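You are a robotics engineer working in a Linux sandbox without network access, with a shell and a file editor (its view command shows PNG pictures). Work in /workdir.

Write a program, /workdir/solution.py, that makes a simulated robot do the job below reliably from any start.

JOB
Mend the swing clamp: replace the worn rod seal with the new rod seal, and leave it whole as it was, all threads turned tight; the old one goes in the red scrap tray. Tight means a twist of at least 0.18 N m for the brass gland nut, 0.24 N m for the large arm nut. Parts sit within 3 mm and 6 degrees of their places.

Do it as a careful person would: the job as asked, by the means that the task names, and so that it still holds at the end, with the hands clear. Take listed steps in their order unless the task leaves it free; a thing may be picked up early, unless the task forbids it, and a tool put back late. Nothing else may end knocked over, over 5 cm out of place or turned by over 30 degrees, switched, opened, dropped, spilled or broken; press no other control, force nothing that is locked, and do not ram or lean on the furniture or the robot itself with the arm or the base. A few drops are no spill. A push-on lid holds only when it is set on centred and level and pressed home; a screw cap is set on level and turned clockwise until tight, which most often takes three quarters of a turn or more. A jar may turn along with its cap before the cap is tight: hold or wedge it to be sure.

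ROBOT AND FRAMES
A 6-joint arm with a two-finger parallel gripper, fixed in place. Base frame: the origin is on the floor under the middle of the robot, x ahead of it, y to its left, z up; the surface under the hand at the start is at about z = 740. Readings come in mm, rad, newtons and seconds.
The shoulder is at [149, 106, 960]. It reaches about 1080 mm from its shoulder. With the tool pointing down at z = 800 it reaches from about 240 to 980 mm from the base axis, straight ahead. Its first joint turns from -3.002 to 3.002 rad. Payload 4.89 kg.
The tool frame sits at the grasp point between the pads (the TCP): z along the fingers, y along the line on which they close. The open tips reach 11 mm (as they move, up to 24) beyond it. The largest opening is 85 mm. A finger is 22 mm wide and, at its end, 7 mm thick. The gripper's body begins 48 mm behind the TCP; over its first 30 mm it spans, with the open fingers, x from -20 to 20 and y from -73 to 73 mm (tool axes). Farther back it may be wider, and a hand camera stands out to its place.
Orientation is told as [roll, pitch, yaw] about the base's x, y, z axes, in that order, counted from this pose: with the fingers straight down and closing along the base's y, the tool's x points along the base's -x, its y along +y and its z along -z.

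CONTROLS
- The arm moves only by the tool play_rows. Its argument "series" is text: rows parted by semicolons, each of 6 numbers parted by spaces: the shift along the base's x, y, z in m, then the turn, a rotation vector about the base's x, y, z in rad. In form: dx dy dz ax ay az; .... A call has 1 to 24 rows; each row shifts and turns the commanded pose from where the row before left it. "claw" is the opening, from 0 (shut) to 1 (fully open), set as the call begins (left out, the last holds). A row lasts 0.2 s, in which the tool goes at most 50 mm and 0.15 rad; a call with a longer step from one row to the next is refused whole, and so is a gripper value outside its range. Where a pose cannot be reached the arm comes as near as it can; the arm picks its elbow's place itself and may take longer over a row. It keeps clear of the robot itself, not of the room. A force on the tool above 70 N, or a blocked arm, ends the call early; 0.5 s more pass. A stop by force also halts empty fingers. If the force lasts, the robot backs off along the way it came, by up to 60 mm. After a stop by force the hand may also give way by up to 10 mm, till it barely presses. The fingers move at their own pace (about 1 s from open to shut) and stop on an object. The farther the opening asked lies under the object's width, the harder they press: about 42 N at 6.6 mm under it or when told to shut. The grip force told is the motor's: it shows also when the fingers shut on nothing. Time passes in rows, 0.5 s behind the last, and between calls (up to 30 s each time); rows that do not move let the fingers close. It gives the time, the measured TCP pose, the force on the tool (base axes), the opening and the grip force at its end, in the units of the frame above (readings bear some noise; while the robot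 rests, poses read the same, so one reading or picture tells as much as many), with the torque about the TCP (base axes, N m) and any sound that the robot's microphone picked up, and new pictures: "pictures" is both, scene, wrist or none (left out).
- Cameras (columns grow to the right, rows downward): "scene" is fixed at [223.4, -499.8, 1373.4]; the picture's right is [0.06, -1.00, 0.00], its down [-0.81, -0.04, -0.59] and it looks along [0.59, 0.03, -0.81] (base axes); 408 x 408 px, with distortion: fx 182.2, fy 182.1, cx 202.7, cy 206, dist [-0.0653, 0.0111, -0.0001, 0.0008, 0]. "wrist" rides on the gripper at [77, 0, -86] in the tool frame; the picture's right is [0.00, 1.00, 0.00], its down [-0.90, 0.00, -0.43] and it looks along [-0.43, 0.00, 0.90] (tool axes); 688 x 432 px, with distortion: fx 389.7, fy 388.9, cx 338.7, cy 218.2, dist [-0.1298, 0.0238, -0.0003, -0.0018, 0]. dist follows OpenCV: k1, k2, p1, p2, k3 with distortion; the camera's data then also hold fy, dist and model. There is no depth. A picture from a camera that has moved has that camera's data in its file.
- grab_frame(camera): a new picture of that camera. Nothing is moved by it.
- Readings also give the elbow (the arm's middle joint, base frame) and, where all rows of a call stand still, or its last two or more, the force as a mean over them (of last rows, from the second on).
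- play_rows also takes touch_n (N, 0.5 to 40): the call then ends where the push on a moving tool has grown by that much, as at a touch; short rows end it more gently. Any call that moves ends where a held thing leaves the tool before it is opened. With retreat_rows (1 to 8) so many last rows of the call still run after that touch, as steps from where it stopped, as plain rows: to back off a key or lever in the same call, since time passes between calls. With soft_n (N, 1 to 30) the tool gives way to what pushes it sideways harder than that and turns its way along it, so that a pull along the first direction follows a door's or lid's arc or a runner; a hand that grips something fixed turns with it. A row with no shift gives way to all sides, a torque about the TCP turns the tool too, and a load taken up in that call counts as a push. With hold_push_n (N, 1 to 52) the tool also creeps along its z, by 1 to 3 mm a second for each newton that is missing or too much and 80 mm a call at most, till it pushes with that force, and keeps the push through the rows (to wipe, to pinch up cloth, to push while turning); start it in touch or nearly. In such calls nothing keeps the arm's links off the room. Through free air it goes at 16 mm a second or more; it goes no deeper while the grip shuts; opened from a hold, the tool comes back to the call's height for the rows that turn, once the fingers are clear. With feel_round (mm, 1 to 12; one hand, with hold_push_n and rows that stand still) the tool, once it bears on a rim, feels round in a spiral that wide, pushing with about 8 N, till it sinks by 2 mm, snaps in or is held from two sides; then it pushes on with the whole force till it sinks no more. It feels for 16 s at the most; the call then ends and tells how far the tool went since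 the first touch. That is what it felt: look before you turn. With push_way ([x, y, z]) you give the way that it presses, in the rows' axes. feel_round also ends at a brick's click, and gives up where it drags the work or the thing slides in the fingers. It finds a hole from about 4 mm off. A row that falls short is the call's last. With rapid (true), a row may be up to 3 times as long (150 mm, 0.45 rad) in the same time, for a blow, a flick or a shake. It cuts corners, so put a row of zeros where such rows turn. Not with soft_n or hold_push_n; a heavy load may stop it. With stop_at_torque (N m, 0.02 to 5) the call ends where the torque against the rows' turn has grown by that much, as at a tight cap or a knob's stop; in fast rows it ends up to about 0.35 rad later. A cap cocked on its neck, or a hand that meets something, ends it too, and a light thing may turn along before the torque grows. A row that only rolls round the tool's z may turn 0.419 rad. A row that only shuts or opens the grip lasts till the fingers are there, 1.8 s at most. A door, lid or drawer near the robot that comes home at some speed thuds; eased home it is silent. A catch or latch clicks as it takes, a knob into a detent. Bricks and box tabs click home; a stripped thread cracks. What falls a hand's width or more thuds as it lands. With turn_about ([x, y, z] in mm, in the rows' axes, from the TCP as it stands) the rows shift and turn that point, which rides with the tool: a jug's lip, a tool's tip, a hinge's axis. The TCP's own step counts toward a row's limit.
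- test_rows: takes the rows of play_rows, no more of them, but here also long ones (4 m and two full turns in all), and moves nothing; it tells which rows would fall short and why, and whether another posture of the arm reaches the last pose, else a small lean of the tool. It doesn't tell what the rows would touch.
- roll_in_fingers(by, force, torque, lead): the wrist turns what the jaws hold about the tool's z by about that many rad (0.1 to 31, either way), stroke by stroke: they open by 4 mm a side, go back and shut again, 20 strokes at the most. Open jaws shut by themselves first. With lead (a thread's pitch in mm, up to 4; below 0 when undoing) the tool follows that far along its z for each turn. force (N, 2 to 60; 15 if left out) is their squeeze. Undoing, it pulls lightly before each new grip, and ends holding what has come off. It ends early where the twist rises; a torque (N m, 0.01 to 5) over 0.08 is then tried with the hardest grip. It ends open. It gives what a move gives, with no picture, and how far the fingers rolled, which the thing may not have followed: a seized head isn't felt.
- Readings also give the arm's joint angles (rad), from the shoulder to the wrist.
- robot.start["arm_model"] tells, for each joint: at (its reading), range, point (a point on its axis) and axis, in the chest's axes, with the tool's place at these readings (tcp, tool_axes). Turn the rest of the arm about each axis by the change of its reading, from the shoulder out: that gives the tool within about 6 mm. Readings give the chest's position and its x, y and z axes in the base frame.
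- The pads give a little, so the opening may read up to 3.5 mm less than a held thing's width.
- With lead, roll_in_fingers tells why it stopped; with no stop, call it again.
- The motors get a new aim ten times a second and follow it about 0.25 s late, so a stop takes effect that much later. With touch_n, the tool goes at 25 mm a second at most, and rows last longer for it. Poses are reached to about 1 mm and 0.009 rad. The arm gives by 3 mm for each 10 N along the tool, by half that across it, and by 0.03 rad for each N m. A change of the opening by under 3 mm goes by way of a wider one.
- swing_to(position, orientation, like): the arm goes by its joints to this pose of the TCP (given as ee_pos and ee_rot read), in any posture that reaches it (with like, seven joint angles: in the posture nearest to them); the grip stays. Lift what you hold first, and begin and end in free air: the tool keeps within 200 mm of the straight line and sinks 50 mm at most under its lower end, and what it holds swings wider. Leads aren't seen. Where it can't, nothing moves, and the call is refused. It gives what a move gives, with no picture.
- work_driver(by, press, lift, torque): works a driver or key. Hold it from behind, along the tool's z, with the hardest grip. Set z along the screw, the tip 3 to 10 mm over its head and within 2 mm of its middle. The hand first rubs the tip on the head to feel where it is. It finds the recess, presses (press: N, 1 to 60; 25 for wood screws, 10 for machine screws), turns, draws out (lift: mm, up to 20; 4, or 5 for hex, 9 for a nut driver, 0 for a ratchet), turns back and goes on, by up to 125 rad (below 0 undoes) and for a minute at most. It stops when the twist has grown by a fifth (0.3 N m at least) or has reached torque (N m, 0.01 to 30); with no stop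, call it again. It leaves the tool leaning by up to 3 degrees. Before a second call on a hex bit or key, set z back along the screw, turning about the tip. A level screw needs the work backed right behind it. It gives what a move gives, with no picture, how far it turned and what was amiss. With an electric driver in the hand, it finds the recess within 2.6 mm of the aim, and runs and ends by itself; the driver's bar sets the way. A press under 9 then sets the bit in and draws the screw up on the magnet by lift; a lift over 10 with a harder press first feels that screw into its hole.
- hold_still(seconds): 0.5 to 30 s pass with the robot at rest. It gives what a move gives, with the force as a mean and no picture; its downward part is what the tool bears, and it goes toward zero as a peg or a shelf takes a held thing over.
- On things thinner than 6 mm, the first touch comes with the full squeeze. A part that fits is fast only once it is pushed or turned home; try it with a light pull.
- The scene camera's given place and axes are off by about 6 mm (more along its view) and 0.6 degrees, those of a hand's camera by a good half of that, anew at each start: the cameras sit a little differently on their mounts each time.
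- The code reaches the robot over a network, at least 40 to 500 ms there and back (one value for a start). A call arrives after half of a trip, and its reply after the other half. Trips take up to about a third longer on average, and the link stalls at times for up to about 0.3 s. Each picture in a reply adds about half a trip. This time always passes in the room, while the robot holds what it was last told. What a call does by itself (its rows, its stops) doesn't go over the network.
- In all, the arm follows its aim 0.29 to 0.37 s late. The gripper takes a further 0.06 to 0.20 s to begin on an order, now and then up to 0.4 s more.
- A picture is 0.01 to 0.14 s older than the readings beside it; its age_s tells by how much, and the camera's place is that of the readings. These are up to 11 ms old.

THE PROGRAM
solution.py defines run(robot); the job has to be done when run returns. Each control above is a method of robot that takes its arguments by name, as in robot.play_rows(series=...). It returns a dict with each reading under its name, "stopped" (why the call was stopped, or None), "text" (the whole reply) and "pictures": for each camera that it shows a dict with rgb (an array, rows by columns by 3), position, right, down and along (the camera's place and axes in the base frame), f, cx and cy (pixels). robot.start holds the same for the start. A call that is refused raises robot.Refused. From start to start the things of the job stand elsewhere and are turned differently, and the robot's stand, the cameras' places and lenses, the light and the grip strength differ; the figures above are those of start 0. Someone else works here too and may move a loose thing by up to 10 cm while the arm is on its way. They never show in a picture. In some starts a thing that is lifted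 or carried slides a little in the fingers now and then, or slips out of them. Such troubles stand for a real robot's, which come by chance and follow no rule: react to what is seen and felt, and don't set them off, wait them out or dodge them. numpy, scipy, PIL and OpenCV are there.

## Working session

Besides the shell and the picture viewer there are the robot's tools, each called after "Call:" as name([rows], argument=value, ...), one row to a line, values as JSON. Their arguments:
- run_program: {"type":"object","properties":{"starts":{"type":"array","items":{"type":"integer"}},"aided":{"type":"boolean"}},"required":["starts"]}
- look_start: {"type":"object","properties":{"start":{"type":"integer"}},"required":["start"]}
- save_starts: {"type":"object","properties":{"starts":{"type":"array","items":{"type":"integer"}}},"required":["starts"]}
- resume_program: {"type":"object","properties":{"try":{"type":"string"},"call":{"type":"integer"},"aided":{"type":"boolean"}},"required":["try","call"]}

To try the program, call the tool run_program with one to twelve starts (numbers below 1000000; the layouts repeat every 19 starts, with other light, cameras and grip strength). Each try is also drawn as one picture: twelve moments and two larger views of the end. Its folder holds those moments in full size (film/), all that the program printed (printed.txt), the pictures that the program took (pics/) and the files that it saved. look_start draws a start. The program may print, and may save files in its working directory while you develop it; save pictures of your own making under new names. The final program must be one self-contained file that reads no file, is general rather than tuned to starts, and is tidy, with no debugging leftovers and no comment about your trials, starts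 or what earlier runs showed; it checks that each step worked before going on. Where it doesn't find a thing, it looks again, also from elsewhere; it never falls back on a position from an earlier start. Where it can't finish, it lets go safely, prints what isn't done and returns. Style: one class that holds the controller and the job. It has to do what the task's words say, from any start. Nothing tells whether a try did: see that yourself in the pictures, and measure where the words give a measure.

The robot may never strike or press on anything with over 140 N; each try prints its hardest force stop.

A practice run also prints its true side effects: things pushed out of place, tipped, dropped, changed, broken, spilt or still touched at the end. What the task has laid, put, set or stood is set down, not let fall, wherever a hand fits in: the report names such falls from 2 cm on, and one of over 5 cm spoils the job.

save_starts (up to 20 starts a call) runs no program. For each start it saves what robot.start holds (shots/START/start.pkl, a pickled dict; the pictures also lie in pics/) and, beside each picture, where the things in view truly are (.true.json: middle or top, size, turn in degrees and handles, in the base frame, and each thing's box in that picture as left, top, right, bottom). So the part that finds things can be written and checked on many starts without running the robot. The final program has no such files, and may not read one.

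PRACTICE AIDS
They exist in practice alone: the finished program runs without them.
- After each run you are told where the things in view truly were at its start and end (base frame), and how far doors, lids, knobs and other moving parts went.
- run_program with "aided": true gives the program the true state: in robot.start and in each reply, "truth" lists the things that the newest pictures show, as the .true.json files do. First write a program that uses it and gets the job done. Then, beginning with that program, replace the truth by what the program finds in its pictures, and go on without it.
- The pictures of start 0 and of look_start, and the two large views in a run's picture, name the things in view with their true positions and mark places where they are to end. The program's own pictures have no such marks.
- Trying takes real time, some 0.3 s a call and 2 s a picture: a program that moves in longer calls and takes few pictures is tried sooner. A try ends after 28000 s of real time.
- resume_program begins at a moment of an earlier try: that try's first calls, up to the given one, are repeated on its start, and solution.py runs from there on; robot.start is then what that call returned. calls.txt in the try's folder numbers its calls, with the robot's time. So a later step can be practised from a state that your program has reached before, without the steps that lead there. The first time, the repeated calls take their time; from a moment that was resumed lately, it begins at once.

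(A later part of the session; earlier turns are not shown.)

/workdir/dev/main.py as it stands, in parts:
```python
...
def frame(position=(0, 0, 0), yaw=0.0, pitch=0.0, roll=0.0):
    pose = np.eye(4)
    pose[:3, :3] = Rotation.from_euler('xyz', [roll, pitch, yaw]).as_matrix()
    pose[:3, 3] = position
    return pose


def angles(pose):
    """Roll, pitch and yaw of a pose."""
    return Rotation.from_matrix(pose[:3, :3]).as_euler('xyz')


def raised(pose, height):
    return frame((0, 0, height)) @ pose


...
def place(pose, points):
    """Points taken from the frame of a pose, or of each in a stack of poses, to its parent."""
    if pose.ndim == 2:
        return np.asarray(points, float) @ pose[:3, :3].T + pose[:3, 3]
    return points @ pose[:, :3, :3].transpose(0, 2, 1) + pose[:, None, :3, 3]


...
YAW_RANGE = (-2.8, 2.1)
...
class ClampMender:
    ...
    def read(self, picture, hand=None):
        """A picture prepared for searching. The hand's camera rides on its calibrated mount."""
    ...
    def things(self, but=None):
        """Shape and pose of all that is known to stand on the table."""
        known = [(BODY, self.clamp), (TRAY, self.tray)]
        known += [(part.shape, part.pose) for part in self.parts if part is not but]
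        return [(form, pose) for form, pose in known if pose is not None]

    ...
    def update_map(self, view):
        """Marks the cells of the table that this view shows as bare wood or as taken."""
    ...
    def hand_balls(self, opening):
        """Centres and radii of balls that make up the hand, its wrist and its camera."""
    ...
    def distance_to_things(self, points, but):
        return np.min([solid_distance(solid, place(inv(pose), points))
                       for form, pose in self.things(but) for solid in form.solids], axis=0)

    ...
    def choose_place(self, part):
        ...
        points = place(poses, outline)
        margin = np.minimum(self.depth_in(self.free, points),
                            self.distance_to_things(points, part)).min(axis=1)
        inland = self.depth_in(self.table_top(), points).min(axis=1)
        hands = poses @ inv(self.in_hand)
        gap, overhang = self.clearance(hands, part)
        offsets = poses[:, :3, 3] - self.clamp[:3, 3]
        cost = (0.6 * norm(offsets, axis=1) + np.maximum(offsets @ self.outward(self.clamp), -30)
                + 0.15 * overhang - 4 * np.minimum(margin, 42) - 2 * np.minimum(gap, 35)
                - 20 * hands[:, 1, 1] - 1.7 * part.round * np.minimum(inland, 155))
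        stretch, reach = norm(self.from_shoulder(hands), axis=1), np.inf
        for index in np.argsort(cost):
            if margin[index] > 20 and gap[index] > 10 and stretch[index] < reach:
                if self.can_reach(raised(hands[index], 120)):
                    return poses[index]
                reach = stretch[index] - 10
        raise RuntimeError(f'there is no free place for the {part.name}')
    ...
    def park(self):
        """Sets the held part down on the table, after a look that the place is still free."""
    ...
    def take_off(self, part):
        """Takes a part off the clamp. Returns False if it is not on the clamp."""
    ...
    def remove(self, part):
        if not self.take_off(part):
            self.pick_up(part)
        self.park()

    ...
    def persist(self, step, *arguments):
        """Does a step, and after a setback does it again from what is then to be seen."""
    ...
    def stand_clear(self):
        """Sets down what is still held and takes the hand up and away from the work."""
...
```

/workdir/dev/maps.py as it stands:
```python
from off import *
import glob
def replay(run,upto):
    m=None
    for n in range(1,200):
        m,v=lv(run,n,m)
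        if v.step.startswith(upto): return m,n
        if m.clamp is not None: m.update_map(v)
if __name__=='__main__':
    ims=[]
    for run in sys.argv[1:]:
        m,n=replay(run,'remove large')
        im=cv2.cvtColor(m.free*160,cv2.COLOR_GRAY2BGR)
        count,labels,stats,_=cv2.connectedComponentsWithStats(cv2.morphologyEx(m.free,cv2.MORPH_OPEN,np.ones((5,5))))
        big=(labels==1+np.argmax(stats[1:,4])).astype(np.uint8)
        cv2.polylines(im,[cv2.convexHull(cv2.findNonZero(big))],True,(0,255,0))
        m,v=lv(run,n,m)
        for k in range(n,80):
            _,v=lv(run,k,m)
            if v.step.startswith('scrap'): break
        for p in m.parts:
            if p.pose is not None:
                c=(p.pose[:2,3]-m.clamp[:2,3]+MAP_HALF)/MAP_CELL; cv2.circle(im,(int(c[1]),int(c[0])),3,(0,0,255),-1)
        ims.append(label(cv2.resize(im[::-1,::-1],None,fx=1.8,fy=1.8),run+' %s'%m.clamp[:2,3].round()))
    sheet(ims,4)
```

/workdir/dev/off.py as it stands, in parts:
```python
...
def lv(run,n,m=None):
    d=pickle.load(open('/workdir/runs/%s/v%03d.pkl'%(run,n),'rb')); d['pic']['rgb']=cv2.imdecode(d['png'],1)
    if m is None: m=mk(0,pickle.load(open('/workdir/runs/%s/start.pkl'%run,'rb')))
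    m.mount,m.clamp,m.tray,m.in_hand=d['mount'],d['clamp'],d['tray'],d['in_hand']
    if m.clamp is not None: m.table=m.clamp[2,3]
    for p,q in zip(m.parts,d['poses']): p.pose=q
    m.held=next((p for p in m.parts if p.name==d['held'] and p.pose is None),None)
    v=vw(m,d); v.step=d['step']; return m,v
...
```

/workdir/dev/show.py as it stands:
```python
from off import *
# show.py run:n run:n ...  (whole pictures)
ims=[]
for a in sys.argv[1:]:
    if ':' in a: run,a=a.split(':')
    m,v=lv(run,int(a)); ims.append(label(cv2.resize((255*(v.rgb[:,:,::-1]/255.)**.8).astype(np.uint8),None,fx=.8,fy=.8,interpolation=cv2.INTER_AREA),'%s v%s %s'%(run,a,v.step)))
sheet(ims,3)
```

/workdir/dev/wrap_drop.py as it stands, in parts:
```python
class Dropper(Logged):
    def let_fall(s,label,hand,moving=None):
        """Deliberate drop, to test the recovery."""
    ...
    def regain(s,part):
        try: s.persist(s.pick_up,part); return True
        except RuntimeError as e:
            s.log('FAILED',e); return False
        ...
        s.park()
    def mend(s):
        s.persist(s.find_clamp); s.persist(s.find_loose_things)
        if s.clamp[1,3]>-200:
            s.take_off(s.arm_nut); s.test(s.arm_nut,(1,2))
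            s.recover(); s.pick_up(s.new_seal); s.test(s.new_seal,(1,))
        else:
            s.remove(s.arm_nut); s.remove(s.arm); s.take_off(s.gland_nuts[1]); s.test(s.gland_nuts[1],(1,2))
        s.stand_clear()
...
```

View /workdir/pics/m.png

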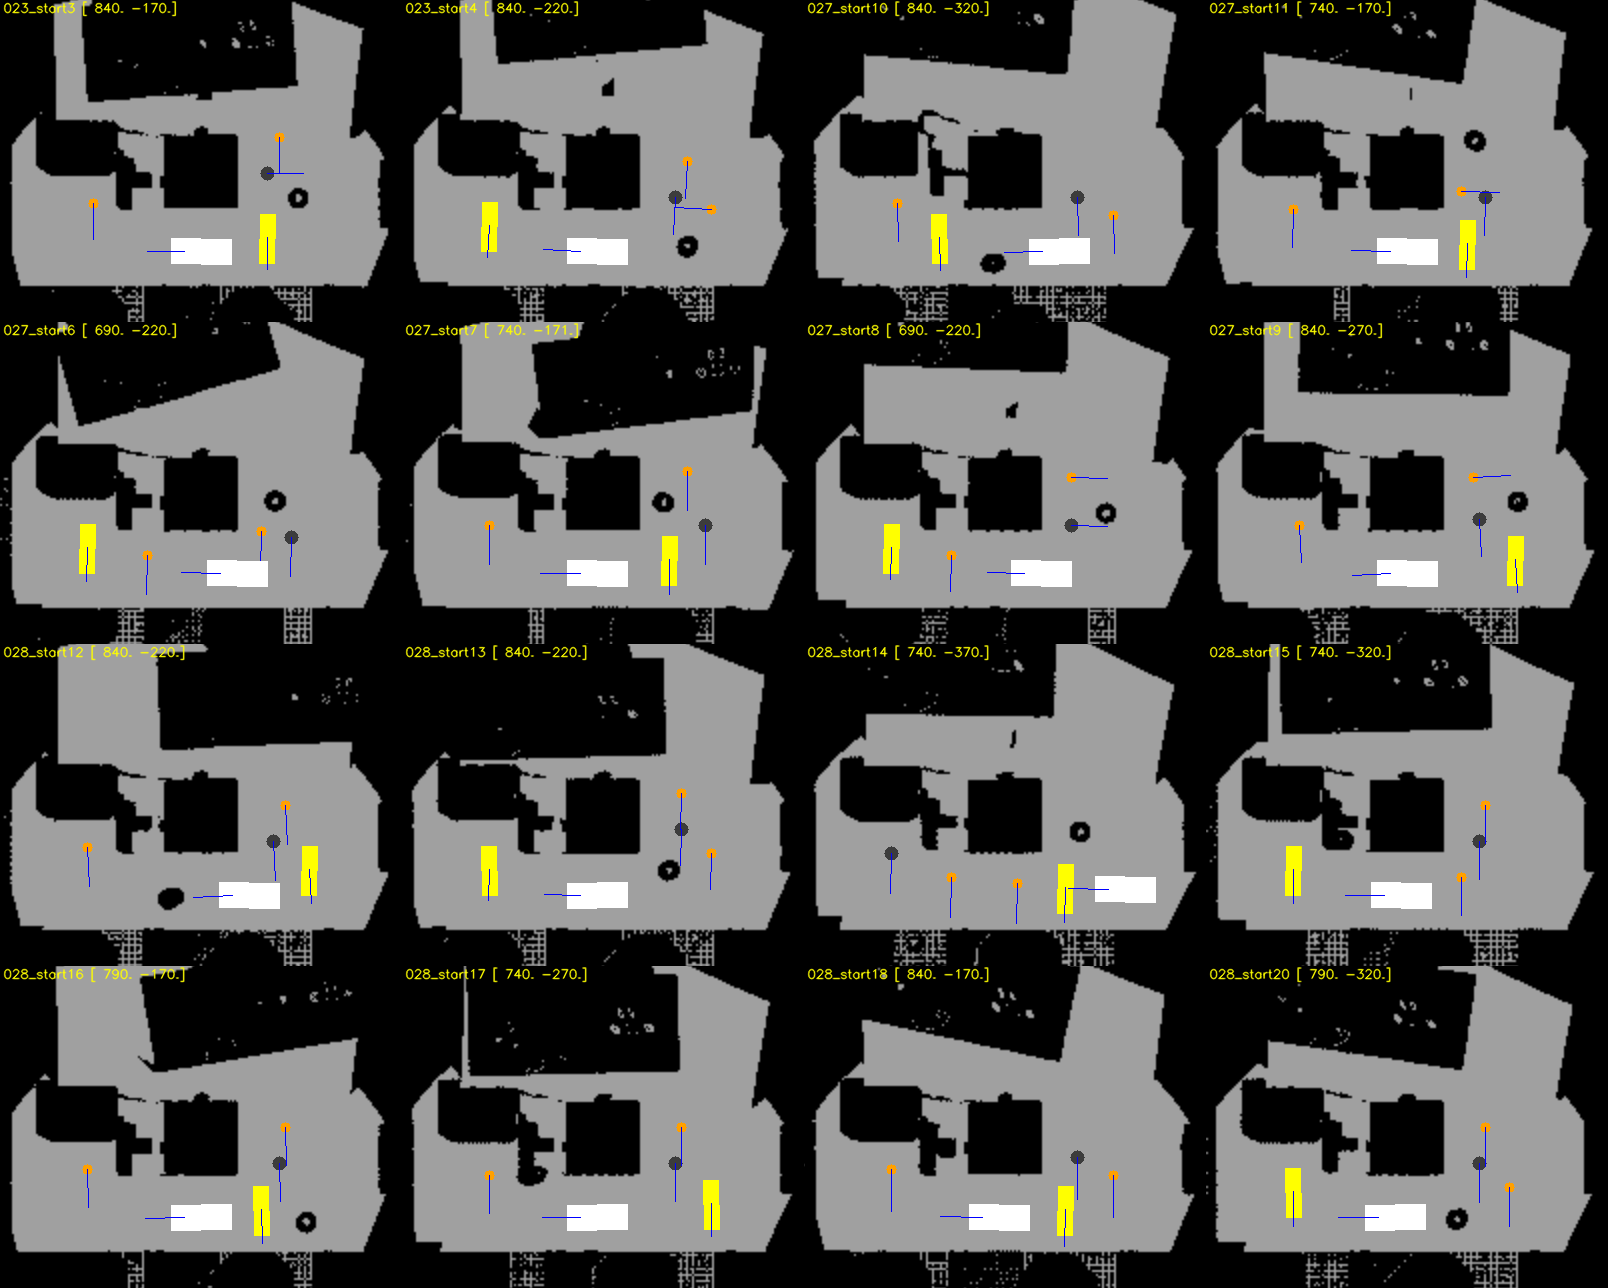

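```bash
cd /workdir/dev; python3 - <<'EOF'
s=open('main.py').read()
s=s.replace("- 4 * np.minimum(margin, 42) - 2 * np.minimum(gap, 35)","- 4 * np.minimum(margin, 42) - 4 * np.minimum(gap, 32)")
open('main.py','w').write(s)
s=open('wrap_drop.py').read()
a=s.index("    def mend(s):")
s=s[:a]+'''    def drops(s,part,where):
        c=s.clamp[:3,3]
        for x,y,z,pitch,roll in where:
            pose=frame(c+(x,y,z),angles(s.clamp)[2]); hand=pose@inv(s.in_hand)
            hand=hand@frame(pitch=pitch,roll=roll)
            s.let_fall('%s'%((x,y,z,pitch,roll),),hand)
            if not s.regain(part): return False
        s.park(); return True
    def mend(s):
        s.persist(s.find_clamp); s.persist(s.find_loose_things)
        s.remove(s.arm_nut); s.take_off(s.arm)
        if s.clamp[1,3]>-200:
            s.drops(s.arm,[(-110,130,177,0.3,0),(-50,-90,177,0,0),(-90,-50,177,-0.3,0),(-20,35,177,0,0)])
        else:
            s.park(); s.remove(s.gland_nuts[1]); s.remove(s.gland_nuts[0]); s.take_off(s.plate)
            s.drops(s.plate,[(-160,60,177,0.3,0),(-110,-70,177,0,0),(-50,-100,177,-0.3,0),(-30,10,177,0,0)])
        s.stand_clear()
Logged=Dropper
'''
open('wrap_drop2.py','w').write(s)
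EOF
python3 parks.py $(cd ../runs; ls -d 028_* 027_* 023_*) | grep -o " g[0-9]*" | sort | uniq -c | head -5; cd ..; cat dev/main.py dev/wrap.py dev/wrap_drop2.py > solution.py; python3 -c "import solution"
```

```text
      4  g29
      4  g30
     13  g31
      9  g32
      3  g33
```

Call:
run_program(starts=[3,4,11,17], aided=true)

```text
start 3: the program ran to its end; ended at 337 s after 196 calls; force stops 0; side effects: none; picture: runs/031_start3/film.png
truly, at the start (base frame, mm): new rod seal middle [765.0, -367.0, 749.0], turned 164.0 degrees; gland plate middle [840.0, -170.0, 815.0], turned -90.0 degrees; clamp arm middle [805.0, -170.0, 871.0], turned -90.0 degrees; brass gland nut middle [840.0, -216.0, 833.0], turned -90.0 degrees; large arm nut middle [840.0, -170.0, 893.0], turned -90.0 degrees; scrap top [860.0, 70.0, 744.0], turned -90.0 degrees
truly, at the end (base frame, mm): new rod seal middle [765.0, -367.0, 749.0], turned 164.0 degrees; gland plate middle [840.0, -170.0, 815.0], turned -90.0 degrees; clamp arm middle [740.0, -48.0, 748.0], turned -86.0 degrees; brass gland nut middle [840.0, -124.0, 833.0], turned -90.0 degrees; brass gland nut middle [840.0, -216.0, 833.0], turned -90.0 degrees; large arm nut middle [793.0, -17.0, 750.0], turned -137.0 degrees; scrap top [860.0, 70.0, 744.0], turned -90.0 degrees; red scrap tray middle [860.0, 70.0, 755.0], turned -90.0 degrees; leaflet middle [1068.0, -145.0, 873.0], turned -86.0 degrees
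Setback: there is no room to grip the clamp arm.
Setback: there is no room to grip the clamp arm.
Setback: there is no room to grip the clamp arm.
Setback: there is no room to grip the clamp arm.
Setback: the clamp arm was not found.
Setback: there is no room to grip the clamp arm.
Setback: there is no room to grip the clamp arm.
Setback: there is no room to grip the clamp arm.

start 4: the program ran to its end; ended at 994 s after 535 calls; force stops 0; side effects: none; picture: runs/031_start4/film.png
truly, at the start (base frame, mm): new rod seal middle [672.0, -392.0, 749.0], turned -174.0 degrees; gland plate middle [840.0, -220.0, 815.0], turned -90.0 degrees; clamp arm middle [805.0, -220.0, 871.0], turned -90.0 degrees; scrap top [860.0, 20.0, 744.0], turned -90.0 degrees
truly, at the end (base frame, mm): new rod seal middle [672.0, -392.0, 749.0], turned -174.0 degrees; gland plate middle [657.0, -136.0, 749.0], turned -90.0 degrees; clamp arm middle [781.0, -375.0, 748.0], turned -90.0 degrees; brass gland nut middle [826.0, -100.0, 749.0], turned -113.0 degrees; brass gland nut middle [742.0, 8.0, 749.0], turned -37.0 degrees; large arm nut middle [759.0, -76.0, 750.0], turned 158.0 degrees; worn rod seal middle [840.0, -220.0, 809.0], turned -90.0 degrees; scrap top [860.0, 20.0, 744.0], turned -90.0 degrees; red scrap tray middle [860.0, 20.0, 755.0], turned -90.0 degrees
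Setback: the gland plate was not found.
Setback: the gland plate was not found.
Setback: the gland plate was not found.
Setback: the fingers did not close on the gland plate.
Setback: the gland plate was not found.
Setback: the fingers did not close on the gland plate.
Setback: the gland plate was not found.
Setback: the gland plate was not found.
Setback: the gland plate was not found.
Setback: the gland plate was not found.
Setback: the gland plate was not found.

start 11: the program ran to its end; ended at 483 s after 261 calls; force stops 0; side effects: none; picture: runs/031_start11/film.png
truly, at the start (base frame, mm): new rod seal middle [777.0, -310.0, 749.0], turned 63.0 degrees; gland plate middle [740.0, -170.0, 815.0], turned -90.0 degrees; clamp arm middle [705.0, -170.0, 871.0], turned -90.0 degrees; brass gland nut middle [740.0, -124.0, 833.0], turned -90.0 degrees; brass gland nut middle [740.0, -216.0, 833.0], turned -90.0 degrees; large arm nut middle [740.0, -170.0, 893.0], turned -90.0 degrees; scrap top [760.0, 70.0, 744.0], turned -90.0 degrees; red scrap tray middle [760.0, 70.0, 755.0], turned -90.0 degrees
truly, at the end (base frame, mm): new rod seal middle [777.0, -310.0, 749.0], turned 63.0 degrees; gland plate middle [740.0, -170.0, 815.0], turned -90.0 degrees; clamp arm middle [682.0, -291.0, 748.0], turned -102.0 degrees; brass gland nut middle [740.0, -124.0, 833.0], turned -90.0 degrees; brass gland nut middle [740.0, -216.0, 833.0], turned -90.0 degrees; large arm nut middle [667.0, -327.0, 750.0], turned 126.0 degrees; scrap top [760.0, 70.0, 744.0], turned -90.0 degrees; red scrap tray middle [760.0, 70.0, 755.0], turned -90.0 degrees
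Setback: the clamp arm was not found.
Setback: the clamp arm was not found.
Setback: the clamp arm was not found.
Setback: the clamp arm was not found.
Setback: there is no room to grip the clamp arm.
Setback: the clamp arm was not found.
Setback: the clamp arm was not found.
Setback: the clamp arm was not found.
Setback: the clamp arm was not found.
Setback: the clamp arm was not found.
Setback: the clamp arm was not found.
Setback: the clamp arm was not found.

start 17: the program ran to its end; ended at 760 s after 363 calls; force stops 0; side effects: none; picture: runs/031_start17/film.png
truly, at the start (base frame, mm): new rod seal middle [644.0, -137.0, 749.0], turned -81.0 degrees; gland plate middle [740.0, -270.0, 815.0], turned -90.0 degrees; clamp arm middle [705.0, -270.0, 871.0], turned -90.0 degrees; brass gland nut middle [740.0, -224.0, 833.0], turned -90.0 degrees; brass gland nut middle [740.0, -316.0, 833.0], turned -90.0 degrees; large arm nut middle [740.0, -270.0, 893.0], turned -90.0 degrees; scrap top [760.0, -30.0, 744.0], turned -90.0 degrees; red scrap tray middle [760.0, -30.0, 755.0], turned -90.0 degrees
truly, at the end (base frame, mm): new rod seal middle [644.0, -137.0, 749.0], turned -81.0 degrees; gland plate middle [580.0, -167.0, 749.0], turned -93.0 degrees; clamp arm middle [587.0, -486.0, 748.0], turned -90.0 degrees; brass gland nut middle [740.0, -137.0, 749.0], turned -128.0 degrees; brass gland nut middle [655.0, -54.0, 749.0], turned 40.0 degrees; large arm nut middle [668.0, -413.0, 750.0], turned 158.0 degrees; worn rod seal middle [740.0, -270.0, 809.0], turned -90.0 degrees; scrap top [760.0, -30.0, 744.0], turned -90.0 degrees; red scrap tray middle [760.0, -30.0, 755.0], turned -90.0 degrees; leaflet middle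 [941.0, -211.0, 873.0], turned -89.0 degrees
Setback: the gland plate was not found.
Setback: the gland plate was not found.
Setback: the gland plate was not found.
Setback: the gland plate was not found.
Setback: the gland plate was not found.
Setback: the gland plate was not found.
Setback: the gland plate was not found.
Setback: the gland plate was not found.
```

```bash
cd /workdir/runs; for r in 031_start3 031_start11 031_start4 031_start17; do echo == $r; grep -v share $r/log.txt | grep -E "DROP|SPOT|PRINT|FAILED|slid" | cut -c1-210 | awk '!/SPOT/ || (++n%3==1) || /True/' | head -48; done
```

```text
== 031_start3
    46   SPOT v8 new rod seal True (array([ 763.92, -366.81,  748.79]), array([0., 0., 1.])) [([765.0, -367.0, 749.0], 164.0, 0)]
   151   slid large arm nut True [ 1.15  0.18 -0.34  0.    0.24  0.  ]
   176 DROP (-110, 130, 177, 0.3, 0) clamp arm
   185   SPOT v14 clamp arm True (array([774.45, -45.7 , 750.44]), array([0.1 , 0.01, 0.99])) [([740.0, -48.0, 748.0], -86.0, 6)]
   200   SPOT v15 clamp arm True (array([782.8 , -45.03, 748.09]), array([0.1 , 0.01, 0.99])) [([740.0, -48.0, 748.0], -86.0, 6)]
   200 PRINT Setback: there is no room to grip the clamp arm.
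   205   SPOT v18 clamp arm True (array([774.73, -45.32, 750.37]), array([0.1 , 0.01, 0.99])) [([740.0, -48.0, 748.0], -86.0, 6)]
   218   SPOT v19 clamp arm True (array([796.3 , -43.94, 746.94]), array([0.1 , 0.01, 0.99])) [([740.0, -48.0, 748.0], -86.0, 6)]
   218 PRINT Setback: there is no room to grip the clamp arm.
   223   SPOT v22 clamp arm True (array([774.77, -45.45, 750.71]), array([0.1 , 0.01, 0.99])) [([740.0, -48.0, 748.0], -86.0, 6)]
   236   SPOT v23 clamp arm True (array([774.85, -45.66, 749.3 ]), array([0.1 , 0.01, 0.99])) [([740.0, -48.0, 748.0], -86.0, 6)]
   236 PRINT Setback: there is no room to grip the clamp arm.
   241   SPOT v26 clamp arm True (array([774.69, -45.62, 750.3 ]), array([0.1 , 0.01, 0.99])) [([740.0, -48.0, 748.0], -86.0, 6)]
   256   SPOT v27 clamp arm True (array([782.85, -44.89, 748.32]), array([0.1 , 0.01, 0.99])) [([740.0, -48.0, 748.0], -86.0, 6)]
   256 PRINT Setback: there is no room to grip the clamp arm.
   261   SPOT v30 clamp arm True (array([774.64, -45.58, 750.31]), array([0.1 , 0.01, 0.99])) [([740.0, -48.0, 748.0], -86.0, 6)]
   274 PRINT Setback: the clamp arm was not found.
   279   SPOT v34 clamp arm True (array([774.63, -45.69, 750.4 ]), array([0.1 , 0.01, 0.99])) [([740.0, -48.0, 748.0], -86.0, 6)]
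   295   SPOT v35 clamp arm True (array([782.79, -44.85, 748.26]), array([0.1 , 0.01, 0.99])) [([740.0, -48.0, 748.0], -86.0, 6)]
   295 PRINT Setback: there is no room to grip the clamp arm.
   300   SPOT v38 clamp arm True (array([774.54, -45.37, 750.3 ]), array([0.1 , 0.01, 0.99])) [([740.0, -48.0, 748.0], -86.0, 6)]
   313   SPOT v39 clamp arm True (array([796.18, -43.86, 747.47]), array([0.1 , 0.01, 0.99])) [([740.0, -48.0, 748.0], -86.0, 6)]
   313 PRINT Setback: there is no room to grip the clamp arm.
   318   SPOT v42 clamp arm True (array([774.75, -45.54, 750.73]), array([0.1 , 0.01, 0.99])) [([740.0, -48.0, 748.0], -86.0, 6)]
   331   SPOT v43 clamp arm True (array([782.83, -44.82, 748.18]), array([0.1 , 0.01, 0.99])) [([740.0, -48.0, 748.0], -86.0, 6)]
   331 PRINT Setback: there is no room to grip the clamp arm.
   331 FAILED 8 attempts failed
== 031_start11
    44   SPOT v8 new rod seal True (array([ 775.85, -309.44,  748.93]), array([0., 0., 1.])) [([777.0, -310.0, 749.0], 63.0, 0)]
   153   slid large arm nut True [-0.3  -0.08 -0.96  0.   -0.33 -0.  ]
   179 DROP (-110, 130, 177, 0.3, 0) clamp arm
   186   SPOT v14 clamp arm True (array([696.99, -51.01, 750.75]), array([ 0.1 , -0.  ,  0.99])) [([663.0, -51.0, 748.0], -90.0, 6)]
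   202 PRINT Setback: the clamp arm was not found.
   208   SPOT v18 clamp arm True (array([697.46, -51.07, 750.52]), array([ 0.1 , -0.  ,  0.99])) [([663.0, -51.0, 748.0], -90.0, 6)]
   222 PRINT Setback: the clamp arm was not found.
   228   SPOT v22 clamp arm True (array([697.63, -51.22, 750.2 ]), array([0.1 , 0.  , 0.99])) [([663.0, -51.0, 748.0], -90.0, 6)]
   242   SPOT v23 clamp arm False None [([663.0, -51.0, 748.0], -90.0, 6)]
   242 PRINT Setback: the clamp arm was not found.
   248   SPOT v26 clamp arm True (array([697.54, -51.36, 750.29]), array([0.1 , 0.  , 0.99])) [([663.0, -51.0, 748.0], -90.0, 6)]
   264 PRINT Setback: the clamp arm was not found.
   269   SPOT v30 clamp arm True (array([697.66, -51.17, 750.21]), array([ 0.1 , -0.  ,  0.99])) [([663.0, -51.0, 748.0], -90.0, 6)]
   285   SPOT v31 clamp arm True (array([697.7 , -51.07, 749.45]), array([ 0.1 , -0.  ,  0.99])) [([663.0, -51.0, 748.0], -90.0, 6)]
   307 DROP (-50, -90, 177, 0, 0) clamp arm
   317   SPOT v35 clamp arm True (array([ 716.12, -298.04,  750.6 ]), array([ 0.1 , -0.02,  0.99])) [([682.0, -291.0, 748.0], -102.0, 6)]
   332   SPOT v36 clamp arm True (array([ 737.33, -302.66,  747.61]), array([ 0.1 , -0.02,  0.99])) [([682.0, -291.0, 748.0], -102.0, 6)]
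   332 PRINT Setback: there is no room to grip the clamp arm.
   337   SPOT v39 clamp arm True (array([ 715.86, -298.39,  750.82]), array([ 0.1 , -0.02,  0.99])) [([682.0, -291.0, 748.0], -102.0, 6)]
   352 PRINT Setback: the clamp arm was not found.
   357   SPOT v43 clamp arm True (array([ 716.34, -298.65,  750.45]), array([ 0.1 , -0.02,  0.99])) [([682.0, -291.0, 748.0], -102.0, 6)]
   373 PRINT Setback: the clamp arm was not found.
   379   SPOT v47 clamp arm True (array([ 716.11, -298.64,  750.31]), array([ 0.1 , -0.02,  0.99])) [([682.0, -291.0, 748.0], -102.0, 6)]
   395   SPOT v48 clamp arm False None [([682.0, -291.0, 748.0], -102.0, 6)]
   395 PRINT Setback: the clamp arm was not found.
   402   SPOT v51 clamp arm True (array([ 716.22, -298.67,  750.48]), array([ 0.1 , -0.02,  0.99])) [([682.0, -291.0, 748.0], -102.0, 6)]
   416 PRINT Setback: the clamp arm was not found.
   422   SPOT v55 clamp arm True (array([ 716.31, -298.69,  750.55]), array([ 0.1 , -0.02,  0.99])) [([682.0, -291.0, 748.0], -102.0, 6)]
   436 PRINT Setback: the clamp arm was not found.
   442   SPOT v59 clamp arm True (array([ 715.9 , -298.68,  750.24]), array([ 0.1 , -0.02,  0.99])) [([682.0, -291.0, 748.0], -102.0, 6)]
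   457   SPOT v60 clamp arm False None [([682.0, -291.0, 748.0], -102.0, 6)]
   457 PRINT Setback: the clamp arm was not found.
   462   SPOT v63 clamp arm True (array([ 716.04, -298.42,  750.48]), array([ 0.1 , -0.02,  0.99])) [([682.0, -291.0, 748.0], -102.0, 6)]
   478 PRINT Setback: the clamp arm was not found.
   478 FAILED 8 attempts failed
== 031_start4
    49   SPOT v8 new rod seal True (array([ 671.78, -391.9 ,  749.12]), array([0., 0., 1.])) [([672.0, -392.0, 749.0], -174.0, 0)]
   156   slid large arm nut True [-0.7   0.01 -1.12  0.   -0.05  0.  ]
   187   slid clamp arm True [ 0.19 -0.05 -0.06  0.   -0.41  0.  ]
   354   slid brass gland nut True [-0.73 -0.13 -1.09 -0.   -0.25  0.  ]
   524   slid brass gland nut True [ 1.29 -0.08 -0.31  0.   -1.6   0.  ]
   553 DROP (-160, 60, 177, 0.3, 0) gland plate
   564   SPOT v20 gland plate True (array([ 680.24, -128.49,  750.04]), array([0., 0., 1.])) [([681.0, -128.0, 749.0], -66.0, 0)]
   578 PRINT Setback: the gland plate was not found.
   584   SPOT v24 gland plate True (array([ 680.43, -128.4 ,  750.03]), array([0., 0., 1.])) [([681.0, -128.0, 749.0], -66.0, 0)]
   599 PRINT Setback: the gland plate was not found.
   606   SPOT v28 gland plate True (array([ 680.41, -128.56,  750.09]), array([0., 0., 1.])) [([681.0, -128.0, 749.0], -66.0, 0)]
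   621   SPOT v29 gland plate False None [([681.0, -128.0, 749.0], -66.0, 0)]
   621 PRINT Setback: the gland plate was not found.
   627   SPOT v32 gland plate True (array([ 680.24, -128.41,  750.  ]), array([0., 0., 1.])) [([681.0, -128.0, 749.0], -66.0, 0)]
   640   SPOT v33 gland plate True (array([ 680.53, -128.39,  749.75]), array([0., 0., 1.])) [([681.0, -128.0, 749.0], -66.0, 0)]
   662 DROP (-110, -70, 177, 0, 0) gland plate
   678   SPOT v37 gland plate False None [([723.0, -281.0, 754.0], -86.0, 13)]
   683   SPOT v38 gland plate True (array([ 721.38, -282.35,  749.74]), array([0., 0., 1.])) [([723.0, -281.0, 754.0], -86.0, 13)]
   702   SPOT v39 gland plate True (array([ 721.69, -281.21,  752.31]), array([0., 0., 1.])) [([723.0, -281.0, 754.0], -86.0, 13)]
   722 PRINT Setback: the fingers did not close on the gland plate.
   737   SPOT v43 gland plate False None [([722.0, -280.0, 754.0], -87.0, 13)]
   749   SPOT v45 gland plate True (array([ 720.28, -284.27,  749.34]), array([0., 0., 1.])) [([722.0, -280.0, 754.0], -87.0, 13)]
   768   SPOT v46 gland plate False None [([722.0, -280.0, 754.0], -87.0, 13)]
   768 PRINT Setback: the gland plate was not found.
   779   SPOT v50 gland plate True (array([ 722.3 , -281.7 ,  749.83]), array([0., 0., 1.])) [([722.0, -280.0, 754.0], -87.0, 13)]
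   795   SPOT v51 gland plate True (array([ 720.61, -281.1 ,  752.44]), array([0., 0., 1.])) [([722.0, -280.0, 754.0], -87.0, 13)]
   813 PRINT Setback: the fingers did not close on the gland plate.
   833   SPOT v56 gland plate True (array([ 719.4 , -281.84,  749.67]), array([0., 0., 1.])) [([721.0, -280.0, 754.0], -87.0, 12)]
   849   SPOT v57 gland plate True (array([ 719.63, -280.88,  751.74]), array([0., 0., 1.])) [([721.0, -280.0, 754.0], -87.0, 12)]
   876   slid gland plate True [ 0.62  0.53  0.17 -0.   -0.61  0.  ]
   900   SPOT v62 gland plate True (array([ 656.58, -136.22,  749.95]), array([0., 0., 1.])) [([657.0, -136.0, 749.0], -90.0, 0)]
   914 PRINT Setback: the gland plate was not found.
   919   SPOT v66 gland plate True (array([ 656.78, -136.13,  750.14]), array([0., 0., 1.])) [([657.0, -136.0, 749.0], -90.0, 0)]
   934 PRINT Setback: the gland plate was not found.
   939   SPOT v70 gland plate True (array([ 656.83, -136.25,  750.19]), array([0., 0., 1.])) [([657.0, -136.0, 749.0], -90.0, 0)]
   953   SPOT v71 gland plate False None [([657.0, -136.0, 749.0], -90.0, 0)]
   953 PRINT Setback: the gland plate was not found.
   959   SPOT v74 gland plate True (array([ 656.91, -136.35,  750.06]), array([0., 0., 1.])) [([657.0, -136.0, 749.0], -90.0, 0)]
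   972 PRINT Setback: the gland plate was not found.
   977   SPOT v78 gland plate True (array([ 656.91, -136.49,  750.09]), array([0., 0., 1.])) [([657.0, -136.0, 749.0], -90.0, 0)]
   990 PRINT Setback: the gland plate was not found.
   990 FAILED 8 attempts failed
== 031_start17
    46   SPOT v8 new rod seal True (array([ 643.14, -136.93,  748.9 ]), array([0., 0., 1.])) [([644.0, -137.0, 749.0], -81.0, 0)]
   155   slid large arm nut True [-0.12  0.08 -0.94 -0.   -0.24  0.  ]
   189   slid clamp arm True [ 0.22 -0.25 -0.23 -0.    0.17  0.  ]
   368   slid brass gland nut True [ 0.75 -0.05 -9.92 -0.    0.23 -0.  ]
   375   slid brass gland nut True [ 1.79 -0.   -2.5   0.   -0.15 -0.  ]
   546   slid brass gland nut True [ 0.53 -0.05 -1.77 -0.   -1.17 -0.  ]
   577 DROP (-160, 60, 177, 0.3, 0) gland plate
   588   SPOT v21 gland plate True (array([ 579.1 , -166.6 ,  749.71]), array([0., 0., 1.])) [([580.0, -167.0, 749.0], -93.0, 0)]
   605 PRINT Setback: the gland plate was not found.
   612   SPOT v25 gland plate True (array([ 579.14, -166.73,  749.44]), array([0., 0., 1.])) [([580.0, -167.0, 749.0], -93.0, 0)]
   629 PRINT Setback: the gland plate was not found.
   634   SPOT v29 gland plate True (array([ 579.09, -166.55,  749.45]), array([0., 0., 1.])) [([580.0, -167.0, 749.0], -93.0, 0)]
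   651   SPOT v30 gland plate False None [([580.0, -167.0, 749.0], -93.0, 0)]
   651 PRINT Setback: the gland plate was not found.
   657   SPOT v33 gland plate True (array([ 579.14, -166.64,  749.6 ]), array([0., 0., 1.])) [([580.0, -167.0, 749.0], -93.0, 0)]
   671 PRINT Setback: the gland plate was not found.
   676   SPOT v37 gland plate True (array([ 579.01, -166.56,  749.53]), array([0., 0., 1.])) [([580.0, -167.0, 749.0], -93.0, 0)]
   692 PRINT Setback: the gland plate was not found.
   698   SPOT v41 gland plate True (array([ 579.18, -166.37,  749.56]), array([0., 0., 1.])) [([580.0, -167.0, 749.0], -93.0, 0)]
   713   SPOT v42 gland plate False None [([580.0, -167.0, 749.0], -93.0, 0)]
   713 PRINT Setback: the gland plate was not found.
   719   SPOT v45 gland plate True (array([ 579.06, -166.71,  749.74]), array([0., 0., 1.])) [([580.0, -167.0, 749.0], -93.0, 0)]
   733 PRINT Setback: the gland plate was not found.
   739   SPOT v49 gland plate True (array([ 579.04, -166.65,  749.6 ]), array([0., 0., 1.])) [([580.0, -167.0, 749.0], -93.0, 0)]
   754 PRINT Setback: the gland plate was not found.
   754 FAILED 8 attempts failed
```

```bash
cd /workdir/dev; python3 show.py 031_start3:22 23 031_start11:35 36 031_start4:37 38 39 40 42; cat > dbg.py <<'EOF'
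from maps import *
m,n=replay('031_start3','remove large')
for k in range(n,23): m,v=lv('031_start3',k,m); m.update_map(v)
m,v=lv('031_start3',23,m); m.can_reach=lambda p: YAW_RANGE[0]<=angles(p)[2]<=YAW_RANGE[1]
p=m.arm; print(p.pose)
for hold in p.holds:
    h=p.pose@hold; c,r=m.hand_balls(p.opening)
    for z in (0,20,40,80):
        P=place(raised(h,z),c); d=m.distance_to_things(P,p)-r; i=d.argmin(); print(z,d[i].round(1),c[i],P[i])
for f,q in m.things(): print(q[:3,3])
EOF
python3 dbg.py
```

```text
Traceback (most recent call last):
  File "/workdir/dev/dbg.py", line 2, in <module>
    m,n=replay('031_start3','remove large')
        ~~~~~~^^^^^^^^^^^^^^^^^^^^^^^^^^^^^
  File "/workdir/dev/maps.py", line 6, in replay
    m,v=lv(run,n,m)
        ~~^^^^^^^^^
  File "/workdir/dev/off.py", line 35, in lv
    d=pickle.load(open('/workdir/runs/%s/v%03d.pkl'%(run,n),'rb')); d['pic']['rgb']=cv2.imdecode(d['png'],1)
                  ~~~~^^^^^^^^^^^^^^^^^^^^^^^^^^^^^^^^^^^^^^^^^^^
FileNotFoundError: [Errno 2] No such file or directory: '/workdir/runs/031_start3/v046.pkl'
```

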